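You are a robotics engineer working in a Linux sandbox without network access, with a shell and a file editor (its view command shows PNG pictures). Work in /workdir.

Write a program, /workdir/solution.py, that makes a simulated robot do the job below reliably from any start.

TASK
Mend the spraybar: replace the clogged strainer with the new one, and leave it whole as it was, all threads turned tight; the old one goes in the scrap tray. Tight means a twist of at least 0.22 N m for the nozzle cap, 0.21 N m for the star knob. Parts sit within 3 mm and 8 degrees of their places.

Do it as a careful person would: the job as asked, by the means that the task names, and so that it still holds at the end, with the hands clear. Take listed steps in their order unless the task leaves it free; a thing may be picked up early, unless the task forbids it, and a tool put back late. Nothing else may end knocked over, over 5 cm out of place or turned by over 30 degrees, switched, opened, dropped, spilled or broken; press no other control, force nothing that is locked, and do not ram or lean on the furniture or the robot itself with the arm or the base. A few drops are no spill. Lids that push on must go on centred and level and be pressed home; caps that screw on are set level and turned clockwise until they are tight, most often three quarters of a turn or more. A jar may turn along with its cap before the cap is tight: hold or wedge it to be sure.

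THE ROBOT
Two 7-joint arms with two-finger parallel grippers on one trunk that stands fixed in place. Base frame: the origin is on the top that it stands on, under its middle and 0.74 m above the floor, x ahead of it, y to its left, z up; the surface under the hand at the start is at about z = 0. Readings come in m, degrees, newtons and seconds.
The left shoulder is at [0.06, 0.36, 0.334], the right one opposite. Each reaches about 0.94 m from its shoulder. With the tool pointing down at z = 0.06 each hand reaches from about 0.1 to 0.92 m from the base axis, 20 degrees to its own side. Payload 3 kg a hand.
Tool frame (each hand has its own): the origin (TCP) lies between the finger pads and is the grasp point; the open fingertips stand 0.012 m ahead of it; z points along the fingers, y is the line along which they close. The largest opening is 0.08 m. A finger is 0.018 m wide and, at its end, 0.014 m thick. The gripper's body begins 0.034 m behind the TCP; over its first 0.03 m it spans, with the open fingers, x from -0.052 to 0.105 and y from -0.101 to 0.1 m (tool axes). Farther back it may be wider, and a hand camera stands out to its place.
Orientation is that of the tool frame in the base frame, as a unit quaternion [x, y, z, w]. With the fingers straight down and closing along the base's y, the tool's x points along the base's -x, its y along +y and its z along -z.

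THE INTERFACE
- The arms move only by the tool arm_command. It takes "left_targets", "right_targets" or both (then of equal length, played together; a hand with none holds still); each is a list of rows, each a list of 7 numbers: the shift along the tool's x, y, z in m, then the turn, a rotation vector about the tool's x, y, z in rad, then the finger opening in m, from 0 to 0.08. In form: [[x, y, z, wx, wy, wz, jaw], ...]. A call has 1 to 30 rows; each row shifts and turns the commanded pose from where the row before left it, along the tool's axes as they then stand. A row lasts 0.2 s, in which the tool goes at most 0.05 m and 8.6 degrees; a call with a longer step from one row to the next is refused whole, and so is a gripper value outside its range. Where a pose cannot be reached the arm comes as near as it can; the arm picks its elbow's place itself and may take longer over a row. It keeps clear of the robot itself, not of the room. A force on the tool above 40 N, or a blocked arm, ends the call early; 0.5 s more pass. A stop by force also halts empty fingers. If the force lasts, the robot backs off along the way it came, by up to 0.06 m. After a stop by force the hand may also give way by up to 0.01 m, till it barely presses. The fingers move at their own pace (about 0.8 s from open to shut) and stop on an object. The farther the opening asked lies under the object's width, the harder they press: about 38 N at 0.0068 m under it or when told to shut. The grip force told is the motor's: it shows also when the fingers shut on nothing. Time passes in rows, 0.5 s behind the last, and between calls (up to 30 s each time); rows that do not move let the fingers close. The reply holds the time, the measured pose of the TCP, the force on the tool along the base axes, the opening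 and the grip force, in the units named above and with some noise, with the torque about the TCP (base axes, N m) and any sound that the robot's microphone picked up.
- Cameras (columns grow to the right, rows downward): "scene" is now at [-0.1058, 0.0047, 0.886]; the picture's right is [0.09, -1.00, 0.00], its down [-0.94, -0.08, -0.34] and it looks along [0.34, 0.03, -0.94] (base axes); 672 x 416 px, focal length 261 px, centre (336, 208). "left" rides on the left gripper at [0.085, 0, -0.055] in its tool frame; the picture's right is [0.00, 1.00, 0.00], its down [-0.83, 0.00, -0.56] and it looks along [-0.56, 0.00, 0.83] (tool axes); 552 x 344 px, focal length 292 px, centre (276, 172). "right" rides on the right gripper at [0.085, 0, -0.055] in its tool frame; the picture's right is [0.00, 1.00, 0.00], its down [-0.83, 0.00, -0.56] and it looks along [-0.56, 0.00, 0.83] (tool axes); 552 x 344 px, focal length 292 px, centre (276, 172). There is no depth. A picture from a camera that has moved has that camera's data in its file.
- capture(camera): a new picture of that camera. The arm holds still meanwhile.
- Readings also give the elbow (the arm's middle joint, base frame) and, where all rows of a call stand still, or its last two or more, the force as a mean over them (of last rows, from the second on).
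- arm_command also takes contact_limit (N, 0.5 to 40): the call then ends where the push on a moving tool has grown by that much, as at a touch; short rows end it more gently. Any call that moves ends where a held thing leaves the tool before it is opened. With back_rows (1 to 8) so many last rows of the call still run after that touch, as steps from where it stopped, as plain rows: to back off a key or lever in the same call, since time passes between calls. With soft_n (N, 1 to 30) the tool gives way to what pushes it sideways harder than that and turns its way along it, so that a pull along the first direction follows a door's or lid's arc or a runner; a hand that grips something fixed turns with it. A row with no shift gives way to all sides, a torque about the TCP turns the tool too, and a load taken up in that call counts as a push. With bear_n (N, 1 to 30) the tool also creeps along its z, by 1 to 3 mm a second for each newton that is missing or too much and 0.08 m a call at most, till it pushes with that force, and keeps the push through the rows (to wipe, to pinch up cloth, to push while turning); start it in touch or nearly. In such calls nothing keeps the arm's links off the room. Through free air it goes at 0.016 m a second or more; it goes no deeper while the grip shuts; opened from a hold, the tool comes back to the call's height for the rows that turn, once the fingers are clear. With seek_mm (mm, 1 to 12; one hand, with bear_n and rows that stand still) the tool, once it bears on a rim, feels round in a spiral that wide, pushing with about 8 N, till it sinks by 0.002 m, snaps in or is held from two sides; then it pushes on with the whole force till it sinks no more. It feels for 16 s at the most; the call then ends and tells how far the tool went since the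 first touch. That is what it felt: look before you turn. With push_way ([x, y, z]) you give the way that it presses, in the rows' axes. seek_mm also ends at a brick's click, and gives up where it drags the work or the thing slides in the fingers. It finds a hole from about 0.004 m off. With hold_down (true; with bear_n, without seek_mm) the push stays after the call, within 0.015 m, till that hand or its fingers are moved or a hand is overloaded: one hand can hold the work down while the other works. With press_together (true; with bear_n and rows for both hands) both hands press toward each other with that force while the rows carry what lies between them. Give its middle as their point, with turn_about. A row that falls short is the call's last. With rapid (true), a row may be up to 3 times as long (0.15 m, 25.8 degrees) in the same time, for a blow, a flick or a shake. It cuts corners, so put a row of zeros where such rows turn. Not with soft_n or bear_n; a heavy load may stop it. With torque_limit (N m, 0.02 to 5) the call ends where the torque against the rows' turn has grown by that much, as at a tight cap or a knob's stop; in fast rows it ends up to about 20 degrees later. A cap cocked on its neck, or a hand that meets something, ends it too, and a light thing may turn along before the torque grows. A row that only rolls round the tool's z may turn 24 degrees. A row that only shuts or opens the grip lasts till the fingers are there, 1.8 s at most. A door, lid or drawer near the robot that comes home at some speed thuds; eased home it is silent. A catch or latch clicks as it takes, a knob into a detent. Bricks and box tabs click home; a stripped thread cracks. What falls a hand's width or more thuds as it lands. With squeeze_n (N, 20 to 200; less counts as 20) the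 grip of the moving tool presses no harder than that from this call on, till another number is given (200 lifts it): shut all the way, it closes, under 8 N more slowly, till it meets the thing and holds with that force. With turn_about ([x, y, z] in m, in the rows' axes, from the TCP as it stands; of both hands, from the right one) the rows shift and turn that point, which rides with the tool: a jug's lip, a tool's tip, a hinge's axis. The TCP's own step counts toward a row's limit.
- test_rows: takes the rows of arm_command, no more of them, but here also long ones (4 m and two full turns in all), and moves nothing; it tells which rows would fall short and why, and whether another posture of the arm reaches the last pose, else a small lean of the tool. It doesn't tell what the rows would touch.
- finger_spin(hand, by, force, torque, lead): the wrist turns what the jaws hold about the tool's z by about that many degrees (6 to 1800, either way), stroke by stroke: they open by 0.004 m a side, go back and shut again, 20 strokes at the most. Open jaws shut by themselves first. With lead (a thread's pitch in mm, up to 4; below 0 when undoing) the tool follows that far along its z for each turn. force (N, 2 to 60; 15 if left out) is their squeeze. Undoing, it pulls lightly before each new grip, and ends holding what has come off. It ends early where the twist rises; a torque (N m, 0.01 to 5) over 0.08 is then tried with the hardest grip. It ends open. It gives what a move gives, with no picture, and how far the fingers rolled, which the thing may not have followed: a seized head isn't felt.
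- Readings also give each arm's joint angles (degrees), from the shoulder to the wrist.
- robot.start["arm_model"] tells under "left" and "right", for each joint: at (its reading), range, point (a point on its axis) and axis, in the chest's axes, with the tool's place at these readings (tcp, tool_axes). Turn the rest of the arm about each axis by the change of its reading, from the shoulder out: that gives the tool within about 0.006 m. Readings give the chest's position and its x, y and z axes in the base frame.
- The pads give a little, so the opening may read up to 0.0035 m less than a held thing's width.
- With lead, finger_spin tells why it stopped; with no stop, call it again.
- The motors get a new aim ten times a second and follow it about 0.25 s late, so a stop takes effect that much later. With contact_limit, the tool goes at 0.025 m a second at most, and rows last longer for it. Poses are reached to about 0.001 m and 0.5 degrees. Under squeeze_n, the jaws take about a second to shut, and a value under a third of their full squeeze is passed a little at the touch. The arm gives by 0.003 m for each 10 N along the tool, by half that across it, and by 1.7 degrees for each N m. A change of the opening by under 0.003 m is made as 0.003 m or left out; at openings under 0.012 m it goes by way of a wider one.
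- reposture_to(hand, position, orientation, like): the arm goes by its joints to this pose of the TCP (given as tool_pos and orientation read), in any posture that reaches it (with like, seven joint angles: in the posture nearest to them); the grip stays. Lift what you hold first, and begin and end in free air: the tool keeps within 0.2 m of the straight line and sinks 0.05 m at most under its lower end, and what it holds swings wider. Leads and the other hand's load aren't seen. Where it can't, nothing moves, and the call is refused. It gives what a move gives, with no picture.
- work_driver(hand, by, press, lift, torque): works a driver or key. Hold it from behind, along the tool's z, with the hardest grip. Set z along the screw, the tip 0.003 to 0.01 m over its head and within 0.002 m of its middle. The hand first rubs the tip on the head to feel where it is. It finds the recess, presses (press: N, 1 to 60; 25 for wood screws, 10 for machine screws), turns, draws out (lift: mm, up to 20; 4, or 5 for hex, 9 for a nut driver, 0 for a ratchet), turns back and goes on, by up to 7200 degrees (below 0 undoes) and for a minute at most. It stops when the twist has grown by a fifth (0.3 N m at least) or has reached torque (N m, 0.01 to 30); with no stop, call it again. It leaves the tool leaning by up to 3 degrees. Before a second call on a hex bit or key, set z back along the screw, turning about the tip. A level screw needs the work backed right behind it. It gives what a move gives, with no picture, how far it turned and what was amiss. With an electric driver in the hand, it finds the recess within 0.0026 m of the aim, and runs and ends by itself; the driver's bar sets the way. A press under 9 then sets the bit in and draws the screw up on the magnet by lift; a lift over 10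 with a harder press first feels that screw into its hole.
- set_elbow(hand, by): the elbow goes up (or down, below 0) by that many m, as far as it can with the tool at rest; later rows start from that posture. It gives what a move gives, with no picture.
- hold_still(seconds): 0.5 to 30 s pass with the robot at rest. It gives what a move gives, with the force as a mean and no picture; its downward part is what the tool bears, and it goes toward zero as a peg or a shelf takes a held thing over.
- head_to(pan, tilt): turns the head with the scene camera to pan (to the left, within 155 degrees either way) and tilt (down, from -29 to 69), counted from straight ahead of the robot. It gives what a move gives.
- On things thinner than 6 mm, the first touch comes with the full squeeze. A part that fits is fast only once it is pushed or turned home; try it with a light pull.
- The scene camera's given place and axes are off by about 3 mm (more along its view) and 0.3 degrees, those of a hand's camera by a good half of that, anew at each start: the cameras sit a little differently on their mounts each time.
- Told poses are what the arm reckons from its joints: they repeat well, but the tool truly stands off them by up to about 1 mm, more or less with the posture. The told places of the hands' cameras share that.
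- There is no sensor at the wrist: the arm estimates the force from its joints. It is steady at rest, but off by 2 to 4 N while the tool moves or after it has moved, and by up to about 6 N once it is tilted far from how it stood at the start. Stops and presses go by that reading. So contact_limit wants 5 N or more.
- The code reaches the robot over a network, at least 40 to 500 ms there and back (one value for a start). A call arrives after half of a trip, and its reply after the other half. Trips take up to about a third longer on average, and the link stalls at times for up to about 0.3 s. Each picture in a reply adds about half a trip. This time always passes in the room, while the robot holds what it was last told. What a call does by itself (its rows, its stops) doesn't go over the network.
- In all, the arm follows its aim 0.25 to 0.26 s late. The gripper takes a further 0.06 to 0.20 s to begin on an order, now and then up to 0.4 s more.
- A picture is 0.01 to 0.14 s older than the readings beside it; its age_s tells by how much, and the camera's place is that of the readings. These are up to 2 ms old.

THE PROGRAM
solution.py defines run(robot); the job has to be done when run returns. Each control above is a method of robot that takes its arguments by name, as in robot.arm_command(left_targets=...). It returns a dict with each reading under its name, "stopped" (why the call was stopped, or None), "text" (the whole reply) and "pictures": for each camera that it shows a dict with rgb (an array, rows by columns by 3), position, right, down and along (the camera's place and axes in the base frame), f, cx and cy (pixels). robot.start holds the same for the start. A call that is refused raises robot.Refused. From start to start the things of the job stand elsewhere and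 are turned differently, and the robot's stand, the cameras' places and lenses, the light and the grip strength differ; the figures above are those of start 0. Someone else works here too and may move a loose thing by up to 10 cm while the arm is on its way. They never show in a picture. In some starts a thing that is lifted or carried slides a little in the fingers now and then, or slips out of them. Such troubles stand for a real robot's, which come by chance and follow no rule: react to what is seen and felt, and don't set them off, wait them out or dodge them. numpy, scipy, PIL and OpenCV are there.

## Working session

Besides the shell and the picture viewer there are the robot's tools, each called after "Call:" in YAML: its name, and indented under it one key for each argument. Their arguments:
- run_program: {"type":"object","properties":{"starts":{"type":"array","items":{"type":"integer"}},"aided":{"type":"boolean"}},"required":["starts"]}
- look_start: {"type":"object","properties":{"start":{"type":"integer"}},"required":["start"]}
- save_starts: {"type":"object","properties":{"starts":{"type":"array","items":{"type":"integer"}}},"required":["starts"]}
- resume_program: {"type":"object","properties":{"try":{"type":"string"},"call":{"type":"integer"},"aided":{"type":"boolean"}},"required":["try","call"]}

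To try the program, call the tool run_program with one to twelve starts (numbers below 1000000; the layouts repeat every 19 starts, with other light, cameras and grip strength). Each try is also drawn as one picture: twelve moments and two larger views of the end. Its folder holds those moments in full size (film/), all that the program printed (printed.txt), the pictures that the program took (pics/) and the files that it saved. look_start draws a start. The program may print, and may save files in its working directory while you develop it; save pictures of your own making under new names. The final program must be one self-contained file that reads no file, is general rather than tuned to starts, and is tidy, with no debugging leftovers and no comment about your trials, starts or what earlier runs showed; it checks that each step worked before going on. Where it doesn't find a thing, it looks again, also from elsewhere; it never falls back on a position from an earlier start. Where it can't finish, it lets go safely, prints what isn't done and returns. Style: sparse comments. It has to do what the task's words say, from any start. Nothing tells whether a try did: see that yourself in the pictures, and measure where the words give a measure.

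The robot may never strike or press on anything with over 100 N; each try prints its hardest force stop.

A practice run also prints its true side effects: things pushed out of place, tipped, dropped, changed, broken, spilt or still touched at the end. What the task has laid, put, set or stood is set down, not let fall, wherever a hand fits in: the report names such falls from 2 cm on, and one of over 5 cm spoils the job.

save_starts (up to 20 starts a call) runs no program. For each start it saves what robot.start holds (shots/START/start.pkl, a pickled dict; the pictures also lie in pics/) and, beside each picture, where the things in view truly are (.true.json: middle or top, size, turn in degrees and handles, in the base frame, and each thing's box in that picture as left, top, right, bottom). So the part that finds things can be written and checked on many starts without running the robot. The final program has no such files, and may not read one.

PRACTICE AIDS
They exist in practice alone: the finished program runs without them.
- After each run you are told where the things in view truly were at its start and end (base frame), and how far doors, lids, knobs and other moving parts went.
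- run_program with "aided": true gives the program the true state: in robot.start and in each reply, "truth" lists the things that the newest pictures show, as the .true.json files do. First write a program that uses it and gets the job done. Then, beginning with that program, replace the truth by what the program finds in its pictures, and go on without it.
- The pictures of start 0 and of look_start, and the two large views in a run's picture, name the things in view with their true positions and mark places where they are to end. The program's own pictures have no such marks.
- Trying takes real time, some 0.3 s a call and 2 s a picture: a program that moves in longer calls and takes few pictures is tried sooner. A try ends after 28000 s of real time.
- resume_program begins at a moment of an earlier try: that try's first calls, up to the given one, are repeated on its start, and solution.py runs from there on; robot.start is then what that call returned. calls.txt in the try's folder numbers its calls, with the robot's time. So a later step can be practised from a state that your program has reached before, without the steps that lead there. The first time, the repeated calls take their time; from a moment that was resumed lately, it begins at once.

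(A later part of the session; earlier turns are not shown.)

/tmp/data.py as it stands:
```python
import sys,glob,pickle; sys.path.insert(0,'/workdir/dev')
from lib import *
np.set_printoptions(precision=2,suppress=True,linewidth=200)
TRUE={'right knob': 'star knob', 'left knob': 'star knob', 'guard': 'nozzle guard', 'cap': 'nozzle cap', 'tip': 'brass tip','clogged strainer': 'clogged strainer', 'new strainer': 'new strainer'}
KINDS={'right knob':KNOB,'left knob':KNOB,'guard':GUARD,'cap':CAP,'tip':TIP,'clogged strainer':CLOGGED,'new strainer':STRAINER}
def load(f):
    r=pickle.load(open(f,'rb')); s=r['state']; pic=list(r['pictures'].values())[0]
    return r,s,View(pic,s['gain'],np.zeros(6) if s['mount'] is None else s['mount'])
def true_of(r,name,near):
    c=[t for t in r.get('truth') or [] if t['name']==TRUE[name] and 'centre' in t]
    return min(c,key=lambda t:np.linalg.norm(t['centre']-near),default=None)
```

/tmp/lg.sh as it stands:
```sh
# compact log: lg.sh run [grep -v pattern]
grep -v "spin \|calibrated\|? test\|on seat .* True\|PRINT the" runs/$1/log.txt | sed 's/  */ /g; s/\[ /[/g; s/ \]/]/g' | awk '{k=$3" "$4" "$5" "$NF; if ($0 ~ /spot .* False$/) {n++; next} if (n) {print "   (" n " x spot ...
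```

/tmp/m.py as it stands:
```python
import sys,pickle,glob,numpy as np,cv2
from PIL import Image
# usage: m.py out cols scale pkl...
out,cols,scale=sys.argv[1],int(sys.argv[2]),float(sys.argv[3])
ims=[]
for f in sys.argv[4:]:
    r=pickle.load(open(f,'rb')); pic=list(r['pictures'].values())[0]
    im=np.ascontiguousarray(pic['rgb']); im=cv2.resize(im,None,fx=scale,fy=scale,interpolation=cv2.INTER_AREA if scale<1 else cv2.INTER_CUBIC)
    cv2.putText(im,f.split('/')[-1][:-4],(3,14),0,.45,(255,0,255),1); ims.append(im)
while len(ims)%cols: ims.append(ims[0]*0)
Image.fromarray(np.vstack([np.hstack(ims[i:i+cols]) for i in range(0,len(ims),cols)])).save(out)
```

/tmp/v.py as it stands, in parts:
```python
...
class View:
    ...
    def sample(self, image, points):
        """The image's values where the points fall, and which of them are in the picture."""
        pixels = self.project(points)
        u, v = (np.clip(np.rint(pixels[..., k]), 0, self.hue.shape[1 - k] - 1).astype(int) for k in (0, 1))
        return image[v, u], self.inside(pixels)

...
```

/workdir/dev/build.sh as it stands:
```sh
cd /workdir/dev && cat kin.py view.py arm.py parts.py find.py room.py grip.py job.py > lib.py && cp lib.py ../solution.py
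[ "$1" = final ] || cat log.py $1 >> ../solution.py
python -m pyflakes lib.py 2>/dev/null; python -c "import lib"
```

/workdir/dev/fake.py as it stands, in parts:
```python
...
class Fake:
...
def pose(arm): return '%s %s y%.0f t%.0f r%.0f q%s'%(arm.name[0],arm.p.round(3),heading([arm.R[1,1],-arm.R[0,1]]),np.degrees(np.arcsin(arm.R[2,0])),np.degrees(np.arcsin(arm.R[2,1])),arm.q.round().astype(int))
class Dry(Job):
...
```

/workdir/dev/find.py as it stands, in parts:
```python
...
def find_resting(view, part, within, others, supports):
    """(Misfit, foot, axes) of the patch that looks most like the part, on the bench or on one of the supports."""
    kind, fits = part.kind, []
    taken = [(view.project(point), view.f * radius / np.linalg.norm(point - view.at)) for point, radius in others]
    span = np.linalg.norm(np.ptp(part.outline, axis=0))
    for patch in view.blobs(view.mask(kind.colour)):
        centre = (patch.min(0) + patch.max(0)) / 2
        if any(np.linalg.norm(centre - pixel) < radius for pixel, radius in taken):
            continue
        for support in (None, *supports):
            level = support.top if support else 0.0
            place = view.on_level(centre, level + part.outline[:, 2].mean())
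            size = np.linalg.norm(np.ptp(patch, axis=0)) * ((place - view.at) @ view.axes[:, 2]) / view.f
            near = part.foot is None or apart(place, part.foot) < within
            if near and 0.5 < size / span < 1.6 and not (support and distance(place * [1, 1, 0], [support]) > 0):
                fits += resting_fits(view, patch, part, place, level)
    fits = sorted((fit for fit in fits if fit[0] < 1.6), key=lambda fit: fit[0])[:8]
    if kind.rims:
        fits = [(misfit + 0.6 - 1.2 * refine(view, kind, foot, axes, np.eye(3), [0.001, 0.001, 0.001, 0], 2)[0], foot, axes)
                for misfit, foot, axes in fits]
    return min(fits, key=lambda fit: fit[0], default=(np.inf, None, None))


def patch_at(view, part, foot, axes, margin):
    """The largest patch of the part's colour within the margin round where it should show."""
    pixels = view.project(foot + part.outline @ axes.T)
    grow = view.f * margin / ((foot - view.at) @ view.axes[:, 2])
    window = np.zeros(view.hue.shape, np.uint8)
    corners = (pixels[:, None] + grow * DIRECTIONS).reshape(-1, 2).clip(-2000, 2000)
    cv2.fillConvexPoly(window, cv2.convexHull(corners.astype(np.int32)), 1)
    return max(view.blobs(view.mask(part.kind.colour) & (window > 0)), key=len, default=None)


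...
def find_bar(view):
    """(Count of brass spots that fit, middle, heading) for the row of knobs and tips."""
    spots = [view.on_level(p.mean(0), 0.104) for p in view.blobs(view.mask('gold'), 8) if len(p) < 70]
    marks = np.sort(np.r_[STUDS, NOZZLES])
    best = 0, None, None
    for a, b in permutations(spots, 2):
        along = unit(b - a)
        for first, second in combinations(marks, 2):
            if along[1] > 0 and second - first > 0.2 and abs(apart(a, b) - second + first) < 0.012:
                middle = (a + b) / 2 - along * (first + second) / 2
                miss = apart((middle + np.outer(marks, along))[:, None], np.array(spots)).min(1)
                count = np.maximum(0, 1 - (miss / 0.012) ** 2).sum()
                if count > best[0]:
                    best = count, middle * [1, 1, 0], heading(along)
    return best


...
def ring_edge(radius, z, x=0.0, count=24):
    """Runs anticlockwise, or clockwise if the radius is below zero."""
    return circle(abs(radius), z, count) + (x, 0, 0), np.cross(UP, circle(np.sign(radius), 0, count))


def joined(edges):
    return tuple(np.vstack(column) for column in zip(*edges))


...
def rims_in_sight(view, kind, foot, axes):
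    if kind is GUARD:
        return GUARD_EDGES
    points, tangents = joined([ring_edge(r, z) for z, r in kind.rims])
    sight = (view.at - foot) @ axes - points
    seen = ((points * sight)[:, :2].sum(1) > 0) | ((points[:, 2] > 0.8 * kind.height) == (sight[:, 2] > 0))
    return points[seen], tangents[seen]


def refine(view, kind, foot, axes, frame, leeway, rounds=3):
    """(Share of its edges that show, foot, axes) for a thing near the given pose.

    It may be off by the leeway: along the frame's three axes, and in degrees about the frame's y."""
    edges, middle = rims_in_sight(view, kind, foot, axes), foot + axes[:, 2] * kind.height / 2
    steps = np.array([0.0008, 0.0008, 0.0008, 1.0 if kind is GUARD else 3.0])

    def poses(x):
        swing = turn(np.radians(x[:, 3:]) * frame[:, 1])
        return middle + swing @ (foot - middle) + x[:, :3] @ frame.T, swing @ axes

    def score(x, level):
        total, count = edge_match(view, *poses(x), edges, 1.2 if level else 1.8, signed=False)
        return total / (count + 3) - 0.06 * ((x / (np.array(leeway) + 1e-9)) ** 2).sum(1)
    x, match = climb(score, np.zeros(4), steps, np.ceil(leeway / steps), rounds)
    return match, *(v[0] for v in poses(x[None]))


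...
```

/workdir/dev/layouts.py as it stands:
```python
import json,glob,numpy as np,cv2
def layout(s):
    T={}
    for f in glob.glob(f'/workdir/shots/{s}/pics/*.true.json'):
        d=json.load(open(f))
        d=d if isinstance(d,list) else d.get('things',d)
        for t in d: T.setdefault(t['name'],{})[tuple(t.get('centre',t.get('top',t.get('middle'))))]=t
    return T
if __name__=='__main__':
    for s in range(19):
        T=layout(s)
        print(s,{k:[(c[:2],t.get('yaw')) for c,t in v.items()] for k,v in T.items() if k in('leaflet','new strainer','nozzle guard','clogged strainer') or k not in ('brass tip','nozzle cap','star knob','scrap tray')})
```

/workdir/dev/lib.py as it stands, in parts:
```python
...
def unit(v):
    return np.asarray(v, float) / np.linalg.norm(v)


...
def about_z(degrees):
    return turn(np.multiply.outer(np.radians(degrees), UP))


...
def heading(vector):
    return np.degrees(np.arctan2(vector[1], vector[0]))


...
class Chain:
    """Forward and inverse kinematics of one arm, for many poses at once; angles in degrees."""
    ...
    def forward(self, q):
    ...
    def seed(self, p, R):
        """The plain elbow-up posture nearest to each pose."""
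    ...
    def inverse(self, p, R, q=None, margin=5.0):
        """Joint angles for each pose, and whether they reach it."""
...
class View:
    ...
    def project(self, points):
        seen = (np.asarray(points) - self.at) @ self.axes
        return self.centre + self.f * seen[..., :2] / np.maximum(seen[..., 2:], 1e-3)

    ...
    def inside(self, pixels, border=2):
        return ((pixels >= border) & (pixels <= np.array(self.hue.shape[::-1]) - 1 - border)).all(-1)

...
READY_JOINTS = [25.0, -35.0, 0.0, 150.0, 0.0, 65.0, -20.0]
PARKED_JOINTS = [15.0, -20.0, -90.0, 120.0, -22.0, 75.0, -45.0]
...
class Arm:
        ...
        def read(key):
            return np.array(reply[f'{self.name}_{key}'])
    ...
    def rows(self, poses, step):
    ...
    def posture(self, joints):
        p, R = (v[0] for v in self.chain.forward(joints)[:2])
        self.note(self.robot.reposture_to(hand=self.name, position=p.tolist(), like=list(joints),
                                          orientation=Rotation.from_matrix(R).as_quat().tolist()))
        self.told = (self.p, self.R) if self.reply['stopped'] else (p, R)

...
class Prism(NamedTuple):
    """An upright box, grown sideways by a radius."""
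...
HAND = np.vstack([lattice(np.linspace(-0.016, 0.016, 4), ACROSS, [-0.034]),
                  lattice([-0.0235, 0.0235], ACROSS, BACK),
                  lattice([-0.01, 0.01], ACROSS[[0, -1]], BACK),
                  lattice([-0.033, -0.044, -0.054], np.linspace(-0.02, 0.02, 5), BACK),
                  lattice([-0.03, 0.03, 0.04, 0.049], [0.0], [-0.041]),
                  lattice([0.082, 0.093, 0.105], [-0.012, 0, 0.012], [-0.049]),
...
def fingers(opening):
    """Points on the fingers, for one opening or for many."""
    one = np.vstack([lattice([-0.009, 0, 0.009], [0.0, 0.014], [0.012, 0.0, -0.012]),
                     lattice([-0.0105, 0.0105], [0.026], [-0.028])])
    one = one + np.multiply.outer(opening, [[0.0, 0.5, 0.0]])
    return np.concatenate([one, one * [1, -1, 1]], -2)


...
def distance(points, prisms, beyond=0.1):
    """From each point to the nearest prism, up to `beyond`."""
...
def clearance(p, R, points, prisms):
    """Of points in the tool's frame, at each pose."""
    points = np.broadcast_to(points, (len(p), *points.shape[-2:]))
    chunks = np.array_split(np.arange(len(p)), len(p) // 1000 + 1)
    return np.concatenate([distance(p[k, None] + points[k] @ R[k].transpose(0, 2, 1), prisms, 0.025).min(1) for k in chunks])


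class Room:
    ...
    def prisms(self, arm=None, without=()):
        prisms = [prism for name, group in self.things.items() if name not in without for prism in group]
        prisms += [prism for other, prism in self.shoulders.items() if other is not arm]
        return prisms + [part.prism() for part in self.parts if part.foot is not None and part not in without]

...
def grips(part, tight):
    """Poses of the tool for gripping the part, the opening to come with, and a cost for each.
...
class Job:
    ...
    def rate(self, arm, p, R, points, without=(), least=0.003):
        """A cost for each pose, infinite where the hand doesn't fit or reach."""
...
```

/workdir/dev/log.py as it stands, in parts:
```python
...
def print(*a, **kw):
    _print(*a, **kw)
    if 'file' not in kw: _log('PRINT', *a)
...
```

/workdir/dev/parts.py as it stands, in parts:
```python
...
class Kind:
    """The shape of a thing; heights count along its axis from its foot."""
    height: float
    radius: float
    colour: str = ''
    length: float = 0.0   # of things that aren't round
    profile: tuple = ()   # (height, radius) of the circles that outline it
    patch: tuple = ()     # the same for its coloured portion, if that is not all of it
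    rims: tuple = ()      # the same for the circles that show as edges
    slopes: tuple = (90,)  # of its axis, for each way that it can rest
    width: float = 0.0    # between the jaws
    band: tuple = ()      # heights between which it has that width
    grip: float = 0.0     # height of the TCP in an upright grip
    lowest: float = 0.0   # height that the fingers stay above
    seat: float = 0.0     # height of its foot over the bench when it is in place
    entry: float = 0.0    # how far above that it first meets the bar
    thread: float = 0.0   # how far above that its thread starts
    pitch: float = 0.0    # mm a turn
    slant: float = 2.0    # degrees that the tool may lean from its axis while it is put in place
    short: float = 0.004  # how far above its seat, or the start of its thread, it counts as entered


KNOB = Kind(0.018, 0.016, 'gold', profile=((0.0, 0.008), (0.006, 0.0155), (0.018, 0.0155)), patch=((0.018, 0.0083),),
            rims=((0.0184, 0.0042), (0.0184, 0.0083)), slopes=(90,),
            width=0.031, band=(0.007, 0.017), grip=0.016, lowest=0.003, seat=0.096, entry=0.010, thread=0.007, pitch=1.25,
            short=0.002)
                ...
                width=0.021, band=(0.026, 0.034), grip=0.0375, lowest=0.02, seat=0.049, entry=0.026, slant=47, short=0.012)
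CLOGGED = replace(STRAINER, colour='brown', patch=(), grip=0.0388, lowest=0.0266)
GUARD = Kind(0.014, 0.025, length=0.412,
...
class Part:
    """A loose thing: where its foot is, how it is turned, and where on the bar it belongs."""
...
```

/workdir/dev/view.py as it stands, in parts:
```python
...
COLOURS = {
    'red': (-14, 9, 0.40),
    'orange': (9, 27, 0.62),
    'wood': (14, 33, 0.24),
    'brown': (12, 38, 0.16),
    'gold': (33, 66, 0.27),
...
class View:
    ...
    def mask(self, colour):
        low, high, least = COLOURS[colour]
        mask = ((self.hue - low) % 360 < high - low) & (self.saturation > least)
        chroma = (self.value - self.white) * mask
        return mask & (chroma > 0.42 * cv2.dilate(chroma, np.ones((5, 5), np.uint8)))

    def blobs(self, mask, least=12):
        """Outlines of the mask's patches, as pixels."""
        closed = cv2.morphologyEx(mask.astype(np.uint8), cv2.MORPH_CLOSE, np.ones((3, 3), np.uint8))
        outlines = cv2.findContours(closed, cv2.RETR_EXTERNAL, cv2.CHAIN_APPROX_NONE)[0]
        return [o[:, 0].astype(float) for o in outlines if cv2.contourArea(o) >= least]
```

```bash
cd /workdir && cat > /tmp/odd.sh <<'E'
for r in "$@"; do echo "=== $r"; grep -a "!\|False\|None\|PRINT\|FAILED\|TIGHT\|relay\|lowered\|TROUBLE\|DROPPED\|Error" runs/$r/log.txt | grep -v "spot new strainer False\|short by -\?[0-4]\.[0-9]$" | sed 's/  */ /g; s/\[ /[/g; s/ \]/]/g; s/the commanded pose.*//' | uniq -f2 -c | sed 's/^ *1 //' | cut -c1-170; done
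E
sh /tmp/odd.sh $(cd runs; ls -d 026_*)
```

```text
=== 026_start100
[268 976] hover new strainer ('r [0.188 0.308 0.073] yaw 127 tilt -15 roll 23', 'jaw 0.034', 'TIGHT', 'relay')
[300 1016] hover new strainer ('r [0.295 0.231 0.05] yaw -23 tilt 25 roll -0', 'jaw 0.033', '', 'relay')
[333 1056] hover new strainer ('r [0.372 -0.236 0.052] yaw -172 tilt -21 roll -0', 'jaw 0.033', '', 'relay')
[406 1139] ! seat outer ['the right tool went since the first touch: [0.0007, -0.0005, -0.0015]']
[463 1321] spot left knob False
=== 026_start101
[146 573] ! go park ['stopped in row 7 (right hand): the held thing left the tool; 
[146 575] PRINT the guard slipped out
=== 026_start104
[148 579] ! move lower ['stopped in row 8 (right hand): the force on the tool passed its limit at 45 N (the reading']
=== 026_start105
[127 539] hover guard ('r [0.26 0.101 0.13] yaw 90 tilt 0 roll 0', 'jaw 0.057', 'TIGHT', '')
[247 756] hover new strainer None
[247 756] PRINT Stopped: no hand fits at the new strainer. Not done: fit the new strainer; fit the tip; fit the cap; fit the guard; fit the left knob; fit the right knob
=== 026_start106
[253 771] hover new strainer ('r [0.248 0.357 0.055] yaw 147 tilt -0 roll 12', 'jaw 0.033', 'TIGHT', 'relay')
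[256 772] ! move take ['stopped in row 4 (right hand): the force on the tool changed by as much as was asked; the ']
[262 778] hover new strainer ('r [0.247 0.36 0.056] yaw 158 tilt -8 roll 12', 'jaw 0.030', 'TIGHT', 'relay')
[272 787] PRINT Stopped: no room for the new strainer. Not done: fit the new strainer; fit the tip; fit the cap; fit the guard; fit the left knob; fit the right knob
=== 026_start108
=== 026_start109
[245 731] hover new strainer ('r [0.111 0.25 0.07] yaw 115 tilt -35 roll -0', 'jaw 0.028', 'TIGHT', 'relay')
[349 917] ! go go_best ['stopped in row 6 (right hand): the held thing left the tool; 
[349 919] PRINT the guard slipped out
=== 026_start110
[272 795] hover tip ('r [0.429 0.139 0.048] yaw 80 tilt 8 roll 0', 'jaw 0.025', '', 'relay')
[303 822] hover tip ('r [0.428 0.126 0.048] yaw 52 tilt -15 roll 0', 'jaw 0.025', '', 'relay')
[334 851] hover tip ('r [0.412 0.11 0.056] yaw 51 tilt 8 roll -0', 'jaw 0.025', '', 'relay')
=== 026_start111
[237 735] ! move shift ['stopped in row 5 (left hand): the held thing left the tool; 
[237 736] PRINT the clogged strainer slipped out
=== 026_start112
=== 026_start97
[272 783] lowered new strainer short by 24.9
[274 783] ! seat outer ['the right tool went since the first touch: [0.0036, -0.0005, -0.0239]', 'stopped in row 3 (right hand): it sank and bears again, or is held from 
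=== 026_start98
[342 1240] lowered guard short by 5.7
[344 1240] ! seat outer ['the right tool went since the first touch: [0.0012, -0.0013, -0.0002]', 'stopped in row 3 (right hand): it sank and bears again, or is held from
```

```bash
cd /workdir && sh /tmp/lg.sh 026_start104 | awk '/STEP 3/,/STEP 4/'; sh /tmp/lg.sh 026_start110 | awk '/STEP 5/,/STEP 6/; /STEP 8/,/STEP 9/'; sh /tmp/lg.sh 026_start100 | awk '/STEP 7/,/STEP 8/; /STEP 10/,/STEP 12/'; sh /tmp/lg.sh 026_start106 | awk '/STEP 0/,/STEP 1 /; /STEP 7/,/STEP 8/'; sh /tmp/lg.sh 026_start105 | grep "new str"; python - <<'E'
import pickle,glob
last=None
for f in sorted(glob.glob('/workdir/runs/026_start100/s*.pkl')):
    r=pickle.load(open(f,'rb')); t=[(t['centre'],t['yaw']) for t in r['truth'] if t['name']=='leaflet']
    if t and t!=last: print(f[-24:],t); last=t
E
```

```text
[122 546] == STEP 3 take off the guard
[124 552] hover guard ('r [0.26 0.1 0.129] yaw 90 tilt 0 roll 0', 'jaw 0.062', '', '')
[143 574] hold guard r [0.397 -0.342 0.029] yaw 89 tilt -0 roll 0 op 0.0498 dz -0.8 err [-0.1 -0.6 -0.2] lean 0/0
[148 579] ! move lower ['stopped in row 8 (right hand): the force on the tool passed its limit at 45 N (the reading']
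[151 585] spot guard True [0.401 -0.341 0.] err [-0.1 0.6 0.] lean 0/0
[151 585] == STEP 4 take off the cap
[192 690] == STEP 5 take out the tip
[195 700] hover tip ('r [0.31 0.194 0.134] yaw -105 tilt 0 roll -0', 'jaw 0.025', '', '')
[214 714] hold tip r [0.42 0.08 0.038] yaw -165 tilt 0 roll 0 op 0.0122 dz -0.2 err [0.3 0.3 0.8] lean 0/0
[222 724] spot tip True [0.42 0.08 0.] err [1.1 -0.4 0.] lean 0/0
[222 724] == STEP 6 put the clogged strainer in the tray
[267 785] == STEP 8 fit the tip
[269 789] hover tip ('r [0.42 0.08 0.054] yaw -150 tilt 0 roll -0', 'jaw 0.025', '', '')
[270 789] spot tip True [0.433 0.16 0.012] err [-0. 1.1 0.] lean 106/106
[272 795] hover tip ('r [0.429 0.139 0.048] yaw 80 tilt 8 roll 0', 'jaw 0.025', '', 'relay')
[273 795] spot tip True [0.433 0.161 0.012] err [-0.3 0.4 0.] lean 106/106
[282 804] hold tip r [0.43 0.14 0.029] yaw 81 tilt 8 roll -0 op 0.0120 dz -21.6 err [0.4 -0.2 0.5] lean 106/106
[293 810] hold tip r [0.427 0.123 0.031] yaw 51 tilt 8 roll -0 op 0.0120 dz -22.0 err [-0.1 0.3 0.] lean 106/106
[301 820] spot tip True [0.44 0.141 0.012] err [0.2 -0. 0.] lean 106/106
[303 822] hover tip ('r [0.428 0.126 0.048] yaw 52 tilt -15 roll 0', 'jaw 0.025', '', 'relay')
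[304 822] spot tip True [0.44 0.141 0.012] err [0.1 -0.2 0.] lean 106/106
[313 832] hold tip r [0.428 0.126 0.03] yaw 51 tilt -15 roll 0 op 0.0197 dz -12.4 err [-1.1 -1. -0.2] lean 106/106
[324 838] hold tip r [0.417 0.117 0.038] yaw 51 tilt 52 roll 0 op 0.0197 dz -13.3 err [0.2 0.2 -0.1] lean 38/39
[332 848] spot tip True [0.42 0.121 0.003] err [-0.1 0.2 0.] lean 38/36
[334 851] hover tip ('r [0.412 0.11 0.056] yaw 51 tilt 8 roll -0', 'jaw 0.025', '', 'relay')
[335 851] spot tip True [0.419 0.12 0.003] err [-0.2 0.8 0.] lean 38/36
[344 861] hold tip r [0.412 0.11 0.036] yaw 56 tilt 8 roll 0 op 0.0122 dz -3.6 err [-0.4 -0.5 0.1] lean 38/36
[355 867] hold tip r [0.42 0.102 0.039] yaw 57 tilt 46 roll -0 op 0.0122 dz -2.5 err [-0.3 0. 1.1] lean 0/2
[363 876] spot tip True [0.419 0.099 0.] err [-0.4 -0.5 0.] lean 0/0
[365 883] hover tip ('r [0.42 0.099 0.057] yaw -154 tilt -0 roll -0', 'jaw 0.025', '', '')
[366 883] spot tip True [0.419 0.099 0.] err [0.1 -0.4 0.] lean 0/0
[377 895] hold tip r [0.309 0.195 0.118] yaw -180 tilt -0 roll 0 op 0.0122 dz 0.1 err [-0.2 0.2 0.5] lean 0/0
[385 904] == STEP 9 fit the cap
[260 954] == STEP 7 fit the new strainer
[268 976] hover new strainer ('r [0.188 0.308 0.073] yaw 127 tilt -15 roll 23', 'jaw 0.034', 'TIGHT', 'relay')
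[269 976] spot new strainer True [0.185 0.313 0.] err [-1.6 1.2 0.] lean 0/0
[278 986] hold new strainer r [0.19 0.308 0.051] yaw 127 tilt -15 roll 23 op 0.0214 dz 0.8 err [2.6 5.9 -0.2] lean 23/3
[289 996] hold new strainer r [0.283 0.246 0.054] yaw -113 tilt -17 roll -0 op 0.0214 dz 0.1 err [-5.8 -1.4 1.1] lean 0/26
[297 1005] spot new strainer True [0.264 0.244 0.007] err [0.5 -0.3 -0.2] lean 82/81
[300 1016] hover new strainer ('r [0.295 0.231 0.05] yaw -23 tilt 25 roll -0', 'jaw 0.033', '', 'relay')
[301 1016] spot new strainer True [0.265 0.243 0.007] err [-0.6 0.3 -0.2] lean 82/81
[310 1025] hold new strainer r [0.295 0.23 0.03] yaw -21 tilt 25 roll -0 op 0.0201 dz -13.6 err [-0.7 1.2 1.3] lean 82/82
[322 1039] hold new strainer r [0.372 -0.236 0.032] yaw 9 tilt 25 roll 0 op 0.0201 dz -13.3 err [-0.4 0.9 1.5] lean 82/81
[330 1047] spot new strainer True [0.339 -0.24 0.007] err [0.1 -0.3 -0.2] lean 82/82
[333 1056] hover new strainer ('r [0.372 -0.236 0.052] yaw -172 tilt -21 roll -0', 'jaw 0.033', '', 'relay')
[334 1056] spot new strainer True [0.337 -0.24 0.007] err [1.9 -0.2 -0.2] lean 82/82
[343 1065] hold new strainer r [0.37 -0.236 0.031] yaw -173 tilt -21 roll 0 op 0.0201 dz -12.3 err [1.7 0.1 2.] lean 75/82
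[354 1075] hold new strainer r [0.342 -0.275 0.052] yaw 67 tilt 53 roll 0 op 0.0201 dz -12.3 err [0.8 2.1 1.7] lean 1/7
[362 1084] spot new strainer True [0.341 -0.276 0.] err [-0.8 -0.2 0.] lean 0/0
[364 1089] hover new strainer ('r [0.342 -0.276 0.071] yaw 22 tilt 15 roll -0', 'jaw 0.033', '', '')
[365 1089] spot new strainer True [0.34 -0.276 0.] err [-0.5 0. 0.] lean 0/0
[377 1107] hold new strainer r [0.212 0.095 0.126] yaw -0 tilt 16 roll -0 op 0.0201 dz -1.8 err [-0.8 1.1 0.3] lean 0/1
[385 1118] == STEP 8 fit the tip
[437 1276] == STEP 10 fit the guard
[440 1287] hover guard ('r [0.441 -0.36 0.049] yaw -90 tilt 0 roll 0', 'jaw 0.062', '', '')
[441 1287] spot guard True [0.441 -0.362 0.] err [-0.7 0.8 0.] lean 0/0
[452 1305] hold guard r [0.209 0.048 0.137] yaw 90 tilt -0 roll 0 op 0.0498 dz 0.8 err [0. -1. 0.2] lean 0/0
[460 1316] == STEP 11 fit the left knob
[462 1321] hover left knob ('r [0.321 0.301 0.049] yaw -1 tilt 0 roll 0', 'jaw 0.043', '', '')
   (1 x spot False)
[466 1323] spot left knob True [0.354 0.367 0.] err [-1.9 -0.2 -0.] lean 0/0
[466 1323] spot block True [0.197 0.373 0.] err [-0.6 0. 0.] lean 0/0
[468 1327] hover left knob ('r [0.354 0.367 0.049] yaw -16 tilt 0 roll 0', 'jaw 0.043', '', '')
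[469 1327] spot left knob True [0.354 0.367 0.] err [-1.9 0.2 -0.] lean 0/0
[480 1340] hold left knob r [0.212 0.238 0.136] yaw -0 tilt 0 roll -0 op 0.0314 dz -0.1 err [-1.1 0.2 0.4] lean 0/0
[506 1646] tight left knob True
[508 1647] == STEP 12 fit the right knob
[0 0] == STEP 0 find the spraybar
[16 29] spot tray True [0.257 -0.238 0.] 
[16 29] spot block True [0.173 0.326 0.] 
[16 29] spot new strainer True [0.215 0.367 0.007] 
[16 29] == STEP 1 take off the right knob
[245 747] == STEP 7 fit the new strainer
[253 771] hover new strainer ('r [0.248 0.357 0.055] yaw 147 tilt -0 roll 12', 'jaw 0.033', 'TIGHT', 'relay')
[254 771] spot new strainer True [0.216 0.365 0.007] err [1. -0.5 -0.2] lean 82/82
[256 772] ! move take ['stopped in row 4 (right hand): the force on the tool changed by as much as was asked; the ']
[262 778] hover new strainer ('r [0.247 0.36 0.056] yaw 158 tilt -8 roll 12', 'jaw 0.030', 'TIGHT', 'relay')
[263 778] spot new strainer True [0.215 0.365 0.007] err [1.3 -0.6 -0.2] lean 82/82
[272 787] hold new strainer r [0.247 0.36 0.036] yaw 159 tilt -8 roll 12 op 0.0202 dz -16.4 err [0.8 -1.1 1.7] lean 81/82
[272 787] PRINT Stopped: no room for the new strainer. Not done: fit the new strainer; fit the tip; fit the cap; fit the guard; fit the left knob; fit
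[272 787] cpu 19 s
[16 29] spot new strainer True [0.223 0.263 0.] 
[158 578] spot new strainer True [0.224 0.265 0.] err [-1.3 -0.5 0.] lean 0/0
[247 756] == STEP 7 fit the new strainer
[247 756] hover new strainer None
[247 756] PRINT Stopped: no hand fits at the new strainer. Not done: fit the new strainer; fit the tip; fit the cap; fit the guard; fit the left knob;
start100/s008_survey.pkl [([0.454, 0.132, 0.133], -99.0)]
00/s354_look_at_hold.pkl [([0.468, 0.14, 0.133], -96.0)]
art100/s362_set_down.pkl [([0.471, 0.142, 0.133], -95.0)]
```

```bash
cd /workdir && grep -a "45 N" runs/026_start104/log.txt | cut -c1-400; sed -n 141,150p runs/026_start104/calls.txt | tr '\n' ';'; echo; export OMP_NUM_THREADS=1; cat > /tmp/t2.py <<'E'
exec(open('/tmp/data.py').read())
np.set_printoptions(precision=3)
st=pickle.load(open('runs/026_start100/step7.st','rb'))
L=[Prism(*p) for p in st['things']['leaflet']]
print('leaflet est', L[0].middle+L[0].axes[:,1]*0.1, heading(L[0].axes[:,0]))
A=about_z(81); print('true', np.array([0.454,0.132,0])+0.0965*A[:,1])
start=pickle.load(open('shots/5/start.pkl','rb')); ch=Chain(start,'right')
for f in ['s334_take','s343_look_at_hold','s354_look_at_hold']:
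    r,s,v=load(f'runs/026_start100/{f}.pkl'); q,ok=ch.inverse(s['p'],s['R']); J=ch.forward(q)[2][0]
    print(f,q.round(),distance(s['p']+HAND@s['R'].T,L).min(),distance(J[3:],L,0.3),J[3:].ravel())
E
python /tmp/t2.py; ls runs/026_start100/film; sed -n 343,354p runs/026_start100/calls.txt | tr '\n' ';'
```

```text
[148  579]    ! move lower ['stopped in row 8 (right hand): the force on the tool passed its limit at 45 N (the reading']
141 567.7 s test_rows;142 574.3 s arm_command;143 574.6 s capture;144 576.2 s arm_command;145 577.2 s arm_command;146 578.2 s arm_command;147 579.2 s arm_command;148 582.0 s arm_command;149 583.4 s arm_command;150 584.8 s arm_command;
leaflet est [0.359 0.148 0.   ] 80.91030010243401
true [0.359 0.147 0.   ]
s334_take [[  19.   12.    2.  153.    7.   35. -174.]] 0.05008121718552369 [0.3   0.184 0.184 0.154] [ 0.198 -0.311  0.626  0.364 -0.247  0.276  0.364 -0.247  0.276  0.407 -0.231  0.145]
s343_look_at_hold [[  18.   16.    2.  152.    8.   33. -173.]] 0.05036307380946195 [0.3   0.18  0.18  0.154] [ 0.218 -0.305  0.615  0.366 -0.246  0.255  0.366 -0.246  0.255  0.407 -0.232  0.124]
s354_look_at_hold [[ 37.  22.  -5. 144. -28.  65. -11.]] 0.022023542042728828 [0.3   0.103 0.103 0.13 ] [ 0.22  -0.249  0.596  0.374 -0.164  0.245  0.374 -0.164  0.245  0.375 -0.202  0.112]
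00_0s.png
01_24s.png
02_41s.png
03_192s.png
04_266s.png
05_441s.png
06_656s.png
07_835s.png
08_977s.png
09_1250s.png
10_1543s.png
11_1877s.png
343 1065.3 s capture;344 1067.4 s test_rows;345 1067.6 s test_rows;346 1067.8 s test_rows;347 1068.0 s test_rows;348 1068.3 s test_rows;349 1068.6 s test_rows;350 1068.8 s test_rows;351 1069.1 s test_rows;352 1069.3 s test_rows;353 1075.4 s arm_command;354 1075.6 s capture;
```

```bash
cd /workdir && python /tmp/m.py /tmp/a.png 3 0.9 runs/026_start104/s143* runs/026_start104/s151* runs/026_start100/s354* runs/026_start105/s158* runs/026_start106/s254* runs/026_start100/s269*
```

```text
(no output)
```

View /tmp/a.png

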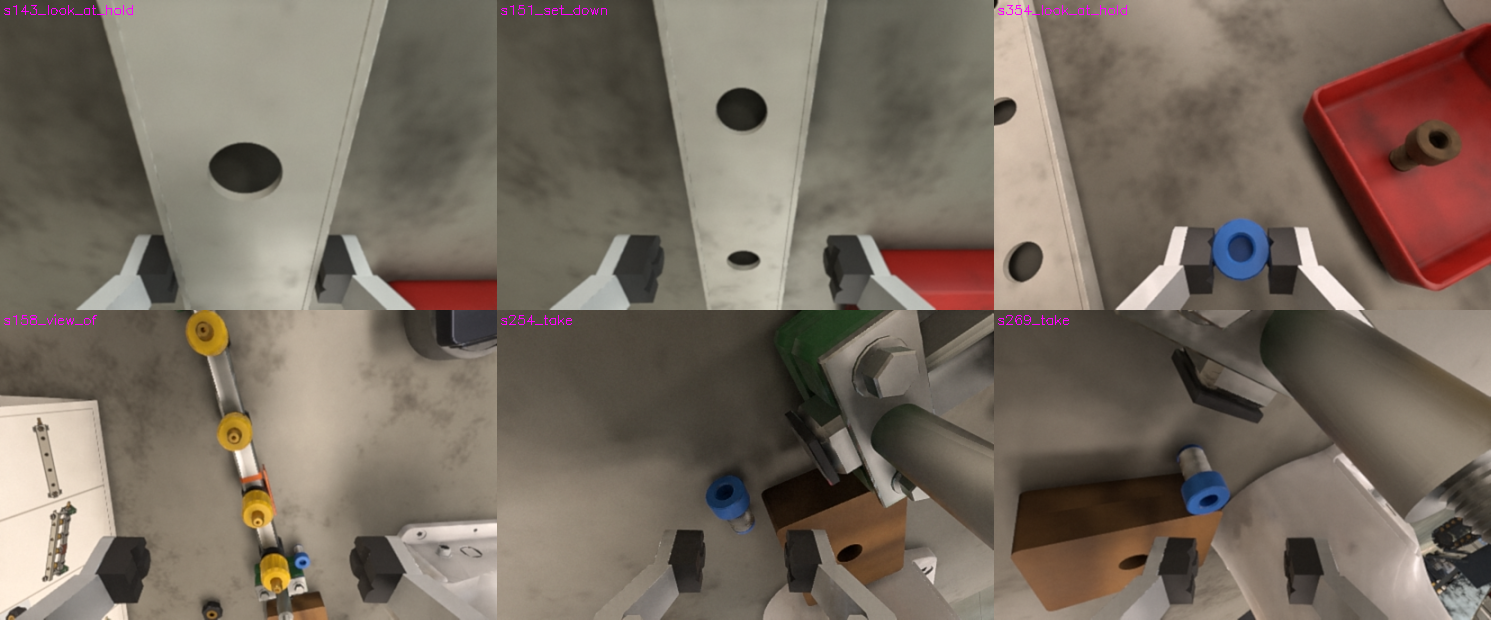

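```bash
cd /workdir && export OMP_NUM_THREADS=1 && cat > /tmp/st.py <<'E'
import sys; sys.path.insert(0,'/workdir/dev')
from fake import *
def restore(run,k,layout_start):
    r=Fake(layout_start); j=Dry(r); r.job=j; j.robot=r; j.verbose=2; j.n=layout_start
    st=pickle.load(open(f'/workdir/runs/{run}/step{k}.st','rb')); arm={a.name:a for a in j.arms}
    for q,d in zip(j.room.parts,st['parts']): q.__dict__.update(d); q.finder=arm.get(d['finder'])
    j.room.things={k:[Prism(*p) for p in v] for k,v in st['things'].items()}
    j.bar,j.bar_axes,j.bare,j.arm=st['bar'],st['bar_axes'],st['bare'],arm[st['arm']]
    for a in j.arms: a.mount=np.zeros(6); a.posture(READY_JOINTS if a is j.arm else PARKED_JOINTS)
    return j
E
cat > /tmp/t3.py <<'E'
exec(open('/tmp/st.py').read())
j=restore('026_start105',7,10); part=j.new; print(part.foot,j.bar,heading(j.bar_axes[:,0]))
p,R,jaw,cost=grips(part,True); prisms=j.room.prisms(without=[part])
f=clearance(p,R,fingers(jaw),prisms); k=f>0.0002; p,R,jaw,cost,f=p[k],R[k],jaw[k],cost[k],f[k]
h=clearance(p,R,HAND,prisms); m=np.minimum(f,h); print(len(p),(m>0.001).sum(),(m>0.002).sum(),(m>0.003).sum())
k=np.argsort(-m)[:400]
ok=np.array([np.isfinite(j.rate(a,p[k],R[k],HAND,[part],0.0002)) for a in j.arms])
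for i in np.flatnonzero(ok.any(0))[:12]:
    Q=R[k[i]]; print('yaw %.0f tilt %.0f roll %.0f'%(heading([Q[1,1],-Q[0,1]]),np.degrees(np.arcsin(Q[2,0])),np.degrees(np.arcsin(Q[2,1]))),p[k[i]],'f %.1f h %.1f cost %.1f'%(f[k[i]]*1e3,h[k[i]]*1e3,cost[k[i]]),ok[:,i])
print(ok.sum(1))
E
python /tmp/t3.py; sh /tmp/lg.sh 026_start101 | awk '/STEP 3/,/STEP 4/'; sh /tmp/lg.sh 026_start109 | awk '/STEP 10/,/STEP 11/'; sh /tmp/lg.sh 026_start111 | awk '/STEP 6/,/STEP 7/'
```

```text
[0.224 0.265 0.   ] [0.26 0.1  0.  ] 90.06410090528203
583 0 0 0
yaw -170 tilt 8 roll 0 [0.217 0.264 0.038] f 0.4 h 2.0 cost 1.3 [ True False]
[1 0]
[125 543] == STEP 3 take off the guard
[127 549] hover guard ('r [0.311 0.1 0.131] yaw 90 tilt -0 roll 0', 'jaw 0.062', '', '')
[146 573] ! go park ['stopped in row 7 (right hand): the held thing left the tool; the commanded pose is now the']
[150 579] spot guard True [0.486 -0.417 0.] err [-0.1 -1. 0.] lean 0/0
[150 579] == STEP 4 take off the cap
[335 895] == STEP 10 fit the guard
[338 907] hover guard ('r [0.421 -0.52 0.047] yaw 90 tilt -0 roll 0', 'jaw 0.062', '', '')
[339 907] spot guard True [0.42 -0.52 0.] err [-0.3 0.4 0.] lean 0/0
[349 917] ! go go_best ['stopped in row 6 (right hand): the held thing left the tool; the commanded pose is now the']
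[353 922] spot guard True [0.43 -0.469 0.] err [-0.2 0.7 0.] lean 0/0
[353 922] spot tray True [0.207 -0.334 0.] err [2.9 -0.9 0.] lean 0/0
[355 925] hover guard ('r [0.43 -0.469 0.049] yaw 98 tilt 0 roll 0', 'jaw 0.062', '', '')
[356 925] spot guard True [0.43 -0.469 0.] err [-0.3 0.6 0.] lean 0/0
[367 941] hold guard r [0.21 0. 0.136] yaw 90 tilt -0 roll -0 op 0.0496 dz 3.6 err [0.6 0. -0.5] lean 0/0
[374 950] == STEP 11 fit the left knob
[222 706] == STEP 6 put the clogged strainer in the tray
[229 727] hover clogged strainer ('l [0.258 0.044 0.123] yaw 120 tilt -0 roll -0', 'jaw 0.033', '', '')
[237 735] ! move shift ['stopped in row 5 (left hand): the held thing left the tool; the commanded pose is now the ']
[243 742] hover clogged strainer ('l [0.258 0.045 0.123] yaw 120 tilt -0 roll 0', 'jaw 0.033', '', '')
[254 755] spot tray True [0.259 -0.336 0.] err [1.4 0.6 -0.] lean 0/0
[256 757] hold clogged strainer l [0.257 -0.338 0.061] yaw 150 tilt 0 roll -0 op 0.0201 dz 1.0 err [1.4 0. 0.2] lean 0/2
[264 764] spot clogged strainer True [0.254 -0.335 0.] err [3.6 -2.6 4.] lean 0/0
[264 764] == STEP 7 fit the new strainer
```

```bash
cd /workdir && export OMP_NUM_THREADS=1 && cat > /tmp/k1.py <<'E'
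exec(open('/tmp/data.py').read())
from PIL import Image
import random
D=[]
for f in sorted(glob.glob('runs/02[456]_start*/s*.pkl')):
    r=pickle.load(open(f,'rb')); pic=list(r['pictures'].values())[0]; v=None
    for t in r['truth'] or []:
        if t['name']=='star knob' and 'centre' in t and t['centre'][2]<0.02 and not (r['state']['held'] or '').endswith('knob'):
            v=v or load(f)[2]; px=v.project(np.array(t['centre'])); d=(np.array(t['centre'])-v.at)@v.axes[:,2]
            if d>0 and v.inside(px,30) and not (px[1]>235 and abs(px[0]-276)>40): D.append((f,t,px,d))
pickle.dump(D,open('/tmp/knobs.pk','wb')); print(len(D),sum(t['tilt']>20 for _,t,_,_ in D))
random.seed(1); odd=[x for x in D if x[1]['tilt']>20]; up=[x for x in D if x[1]['tilt']<20]
ims=[]
for f,t,px,d in random.sample(odd,18)+random.sample(up,18):
    v=load(f)[2]; bg=cv2.medianBlur(np.uint8(v.value.clip(0,1)*255),151)/255
    m=v.value<0.55*bg; h=int(0.035*v.f/d)
    im=np.uint8((v.rgb*0.5/np.median(v.value)).clip(0,1)*255); 
    M=np.float32([[80/h,0,80-px[0]*80/h],[0,80/h,80-px[1]*80/h]])
    im=cv2.warpAffine(im,M,(160,160),flags=cv2.INTER_CUBIC); mm=cv2.warpAffine(np.uint8(m)*255,M,(160,160))>127
    cv2.drawContours(im,cv2.findContours(np.uint8(mm),cv2.RETR_LIST,cv2.CHAIN_APPROX_NONE)[0],-1,(255,0,255),1)
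    cv2.putText(im,'%d %.2f'%(t['tilt'],d),(2,12),0,.4,(255,255,0),1); ims.append(im)
Image.fromarray(np.vstack([np.hstack(ims[i:i+9]) for i in range(0,36,9)])).save('/tmp/a.png')
E
python /tmp/k1.py
```

```text
205 52
```

View /tmp/a.png

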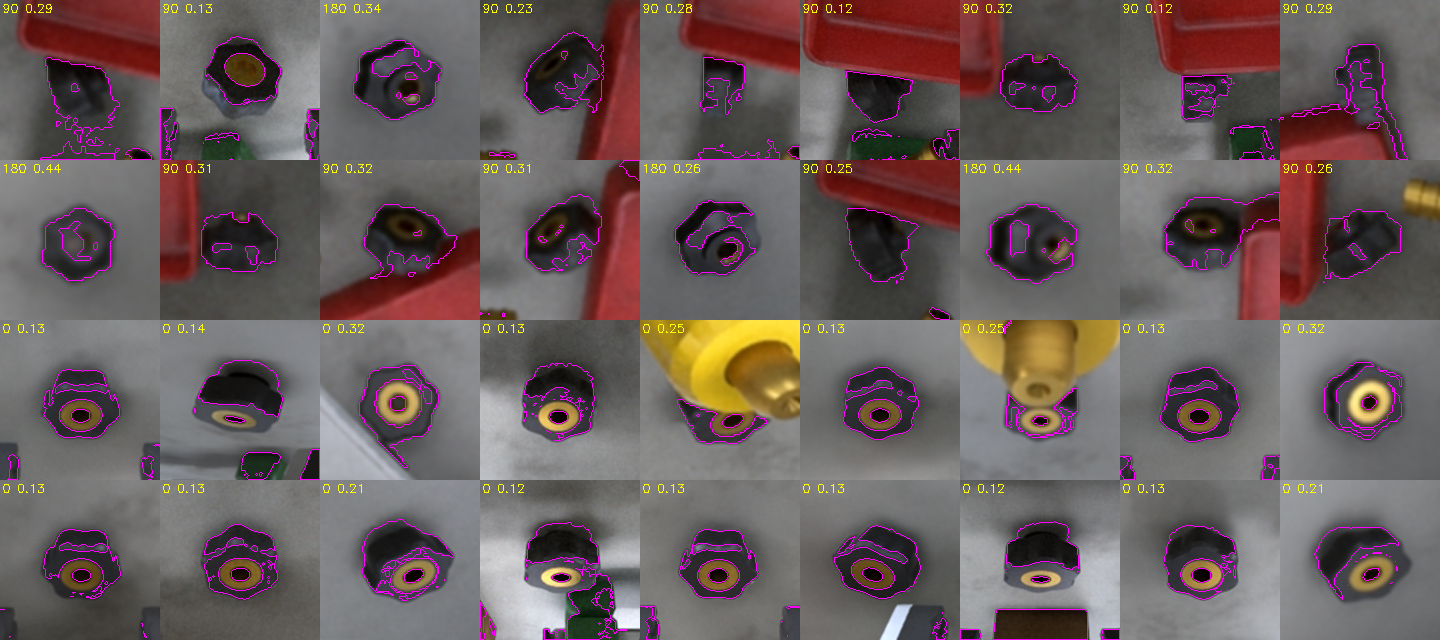

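```bash
cd /workdir && export OMP_NUM_THREADS=1 && python - <<'E'
p='dev/view.py'; s=open(p).read()
a=s.index("    def blobs(self")
s=s[:a]+'''    def masks(self, colour):
        if colour in COLOURS:
            return [self.mask(colour)]
        around = cv2.medianBlur(np.uint8(255 * self.value.clip(0, 1)), 151) / 255
        dull = (self.saturation < 0.3) | (self.value < 0.3 * around)
        return [cv2.morphologyEx(np.uint8((self.value < share * around) & dull), cv2.MORPH_OPEN, np.ones((2, 2), np.uint8), anchor=(0, 0))
                for share in (0.5, 0.62, 0.74)]

    def patches(self, colour, window=True, least=12):
        """Outlines of the patches of a colour, as pixels."""
        closed = (cv2.morphologyEx(np.uint8(mask & window), cv2.MORPH_CLOSE, np.ones((3, 3), np.uint8)) for mask in self.masks(colour))
        return [outline[:, 0].astype(float) for mask in closed
                for outline in cv2.findContours(mask, cv2.RETR_EXTERNAL, cv2.CHAIN_APPROX_NONE)[0] if cv2.contourArea(outline) >= least]
'''
s=s.replace("""        return [cv2.morphologyEx(np.uint8((self.value < share * around) & dull), cv2.MORPH_OPEN, np.ones((2, 2), np.uint8), anchor=(0, 0))
                for share in (0.5, 0.62, 0.74)]""","""        return [(self.value < share * around) & dull for share in (0.5, 0.62, 0.74)]""")
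open(p,'w').write(s)
p='dev/find.py'; s=open(p).read()
s=s.replace("view.blobs(view.mask(kind.colour))","view.patches(kind.colour)")
s=s.replace("view.blobs(view.mask(part.kind.colour) & (window > 0))","view.patches(part.kind.colour, window > 0)")
s=s.replace("view.blobs(view.mask('gold'), 8)","view.patches('gold', least=8)")
a=s.index("    points, tangents = joined([ring_edge(r, z) for z, r in kind.rims])"); b=s.index("def refine(")
s=s[:a]+'''    points, tangents = joined([ring_edge(r, z) for z, r in kind.rims + kind.faces])
    sight = (view.at - foot) @ axes - points
    seen = (points * sight)[:, :2].sum(1) > 0
    seen[24 * len(kind.rims):] = False
    seen |= (points[:, 2] > 0.8 * kind.height) == (sight[:, 2] > 0)
    return points[seen], tangents[seen]


'''+s[b:]
open(p,'w').write(s)
p='dev/parts.py'; s=open(p).read()
s=s.replace("    rims: tuple = ()      # the same for the circles that show as edges\n","    rims: tuple = ()      # the same for the circles that show as edges\n    faces: tuple = ()     # the same for those on its two ends\n")
a=s.index("KNOB = Kind("); b=s.index("CLOGGED = ")
s=s[:a]+'''KNOB = Kind(0.018, 0.016, 'black', profile=((0.0, 0.0118), (0.006, 0.0153), (0.018, 0.0153)),
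            rims=((0.0, 0.0118), (0.006, 0.015), (0.018, 0.015)), faces=((0.0, 0.004), (0.0184, 0.0042), (0.0184, 0.0083)),
            slopes=(90, 0, -90), width=0.031, band=(0.007, 0.017), grip=0.016, lowest=0.003,
            seat=0.096, entry=0.010, thread=0.007, pitch=1.25, short=0.002)
INSERT = Kind(0.018, 0.0083, 'gold', profile=((0.018, 0.0083),))
CAP = Kind(0.030, 0.017, 'gold', profile=((0.0, 0.017), (0.026, 0.017), (0.03, 0.014)),
           rims=((0.001, 0.0172), (0.0265, 0.0172), (0.03, 0.0145)), faces=((0.03, 0.007),),
           slopes=(90, 0, -90), width=0.034, band=(0.01, 0.026), grip=0.024, lowest=0.005,
           seat=0.060, entry=0.042, thread=0.008, pitch=3.0)
TIP = Kind(0.024, 0.0105, 'gold', profile=((0.0, 0.004), (0.005, 0.0105), (0.008, 0.0105), (0.021, 0.0063), (0.024, 0.0045)),
           rims=((0.005, 0.0104), (0.008, 0.0104), (0.024, 0.0046)), faces=((0.024, 0.002),),
           slopes=(90, 52, -16), width=0.0125, band=(0.01, 0.021), grip=0.0215, lowest=0.009,
           seat=0.078, entry=0.005, slant=16, short=0.0028)
STRAINER = Kind(0.034, 0.0105, 'blue', profile=((0.0, 0.0068), (0.0255, 0.0105), (0.034, 0.0105)),
                patch=((0.0235, 0.0065), (0.0255, 0.0105), (0.034, 0.0105)),
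                rims=((0.0, 0.0065), (0.025, 0.0106), (0.034, 0.0104)), faces=((0.034, 0.0046),),
                slopes=(90, 8, -90), width=0.021, band=(0.026, 0.034), grip=0.0375, lowest=0.02,
                seat=0.049, entry=0.026, slant=47, short=0.012)
'''+s[b:]
open(p,'w').write(s)
E
sh dev/build.sh; cat > /tmp/k2.py <<'E'
exec(open('/tmp/data.py').read())
import time
D=pickle.load(open('/tmp/knobs.pk','rb')); rows=[]; t0=time.time()
for f,t,px,d in D:
    v=load(f)[2]; P=Part('k',KNOB); P.foot=np.array(t['centre'])*[1,1,0]
    mf,ft,ax=find_resting(v,P,0.03,[],[])
    if ft is None: rows.append((t['tilt'],d,9,-1,0,0)); continue
    e=(np.array(t['centre'])-ft-ax[:,2]*0.009)*1e3
    rows.append((t['tilt'],d,mf,np.degrees(np.arccos(ax[2,2].clip(-1,1))),np.hypot(*e[:2]),-(e@unit(v.axes[:,1]*[1,1,0]))))
r=np.array(rows); print('%.2f s each'%((time.time()-t0)/len(D))); pickle.dump(r,open('/tmp/k2.pk','wb'))
for tilt in (0,90,180):
  for lo,hi in ((0,.17),(.17,.3),(.3,1)):
    q=r[(abs(r[:,0]-tilt)<20)&(r[:,1]>lo)&(r[:,1]<=hi)]
    if not len(q): continue
    fnd=q[:,2]<1.2; good=fnd&(abs(q[:,3]-tilt)<20)
    print(tilt,lo,hi,'n',len(q),'found',fnd.sum(),'right',good.sum(),'misfit',np.percentile(q[good,2],[50,90]) if good.any() else '','err',np.percentile(q[good,4],[50,90,100]) if good.any() else '','bias %.1f'%q[good,5].mean(),'wrong',q[fnd&~good][:,2:4].round(1).tolist()[:6])
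E
python /tmp/k2.py
```

```text
0.18 s each
0 0 0.17 n 85 found 74 right 70 misfit [0.13 0.66] err [ 1.07  2.71 10.34] bias -0.5 wrong [[0.9, 90.0], [0.8, 90.0], [0.8, 90.0], [0.7, 90.0]]
0 0.17 0.3 n 50 found 25 right 17 misfit [0.45 1.01] err [2.28 4.41 7.29] bias -1.2 wrong [[0.8, 90.0], [0.8, 90.0], [0.5, 90.0], [0.5, 90.0], [0.8, 90.0], [0.7, 90.0]]
0 0.3 1 n 18 found 13 right 11 misfit [0.   0.07] err [1.71 2.59 2.71] bias -0.5 wrong [[0.5, 90.0], [0.4, 90.0]]
90 0 0.17 n 9 found 1 right 0 misfit  err  bias nan wrong [[1.0, 0.0]]
90 0.17 0.3 n 10 found 8 right 8 misfit [0.86 1.11] err [1.44 3.19 6.31] bias -0.6 wrong []
90 0.3 1 n 19 found 13 right 13 misfit [0.61 1.  ] err [1.81 3.08 3.5 ] bias -0.7 wrong []
180 0 0.17 n 2 found 2 right 1 misfit [1.04 1.04] err [0.75 0.75 0.75] bias 0.6 wrong [[0.8, 0.0]]
180 0.17 0.3 n 5 found 5 right 0 misfit  err  bias nan wrong [[0.1, 0.0], [0.1, 0.0], [0.1, 0.0], [0.1, 0.0], [0.1, 0.0]]
180 0.3 1 n 7 found 7 right 2 misfit [0.34 0.35] err [2.94 3.15 3.21] bias -2.6 wrong [[-0.2, 0.0], [0.1, 0.0], [-0.0, 0.0], [-0.0, 0.0], [-0.1, 0.0]]/tmp/k2.py:16: RuntimeWarning: Mean of empty slice.
  print(tilt,lo,hi,'n',len(q),'found',fnd.sum(),'right',good.sum(),'misfit',np.percentile(q[good,2],[50,90]) if good.any() else '','err',np.percentile(q[good,4],[50,90,100]) if good.any() else '','bias %.1f'%q[good,5].mean(),'wrong',q[fnd&~good][:,2:4].round(1).tolist()[:6])
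numpy/_core/_methods.py:144: RuntimeWarning: invalid value encountered in scalar divide
  ret = ret.dtype.type(ret / rcount)
```

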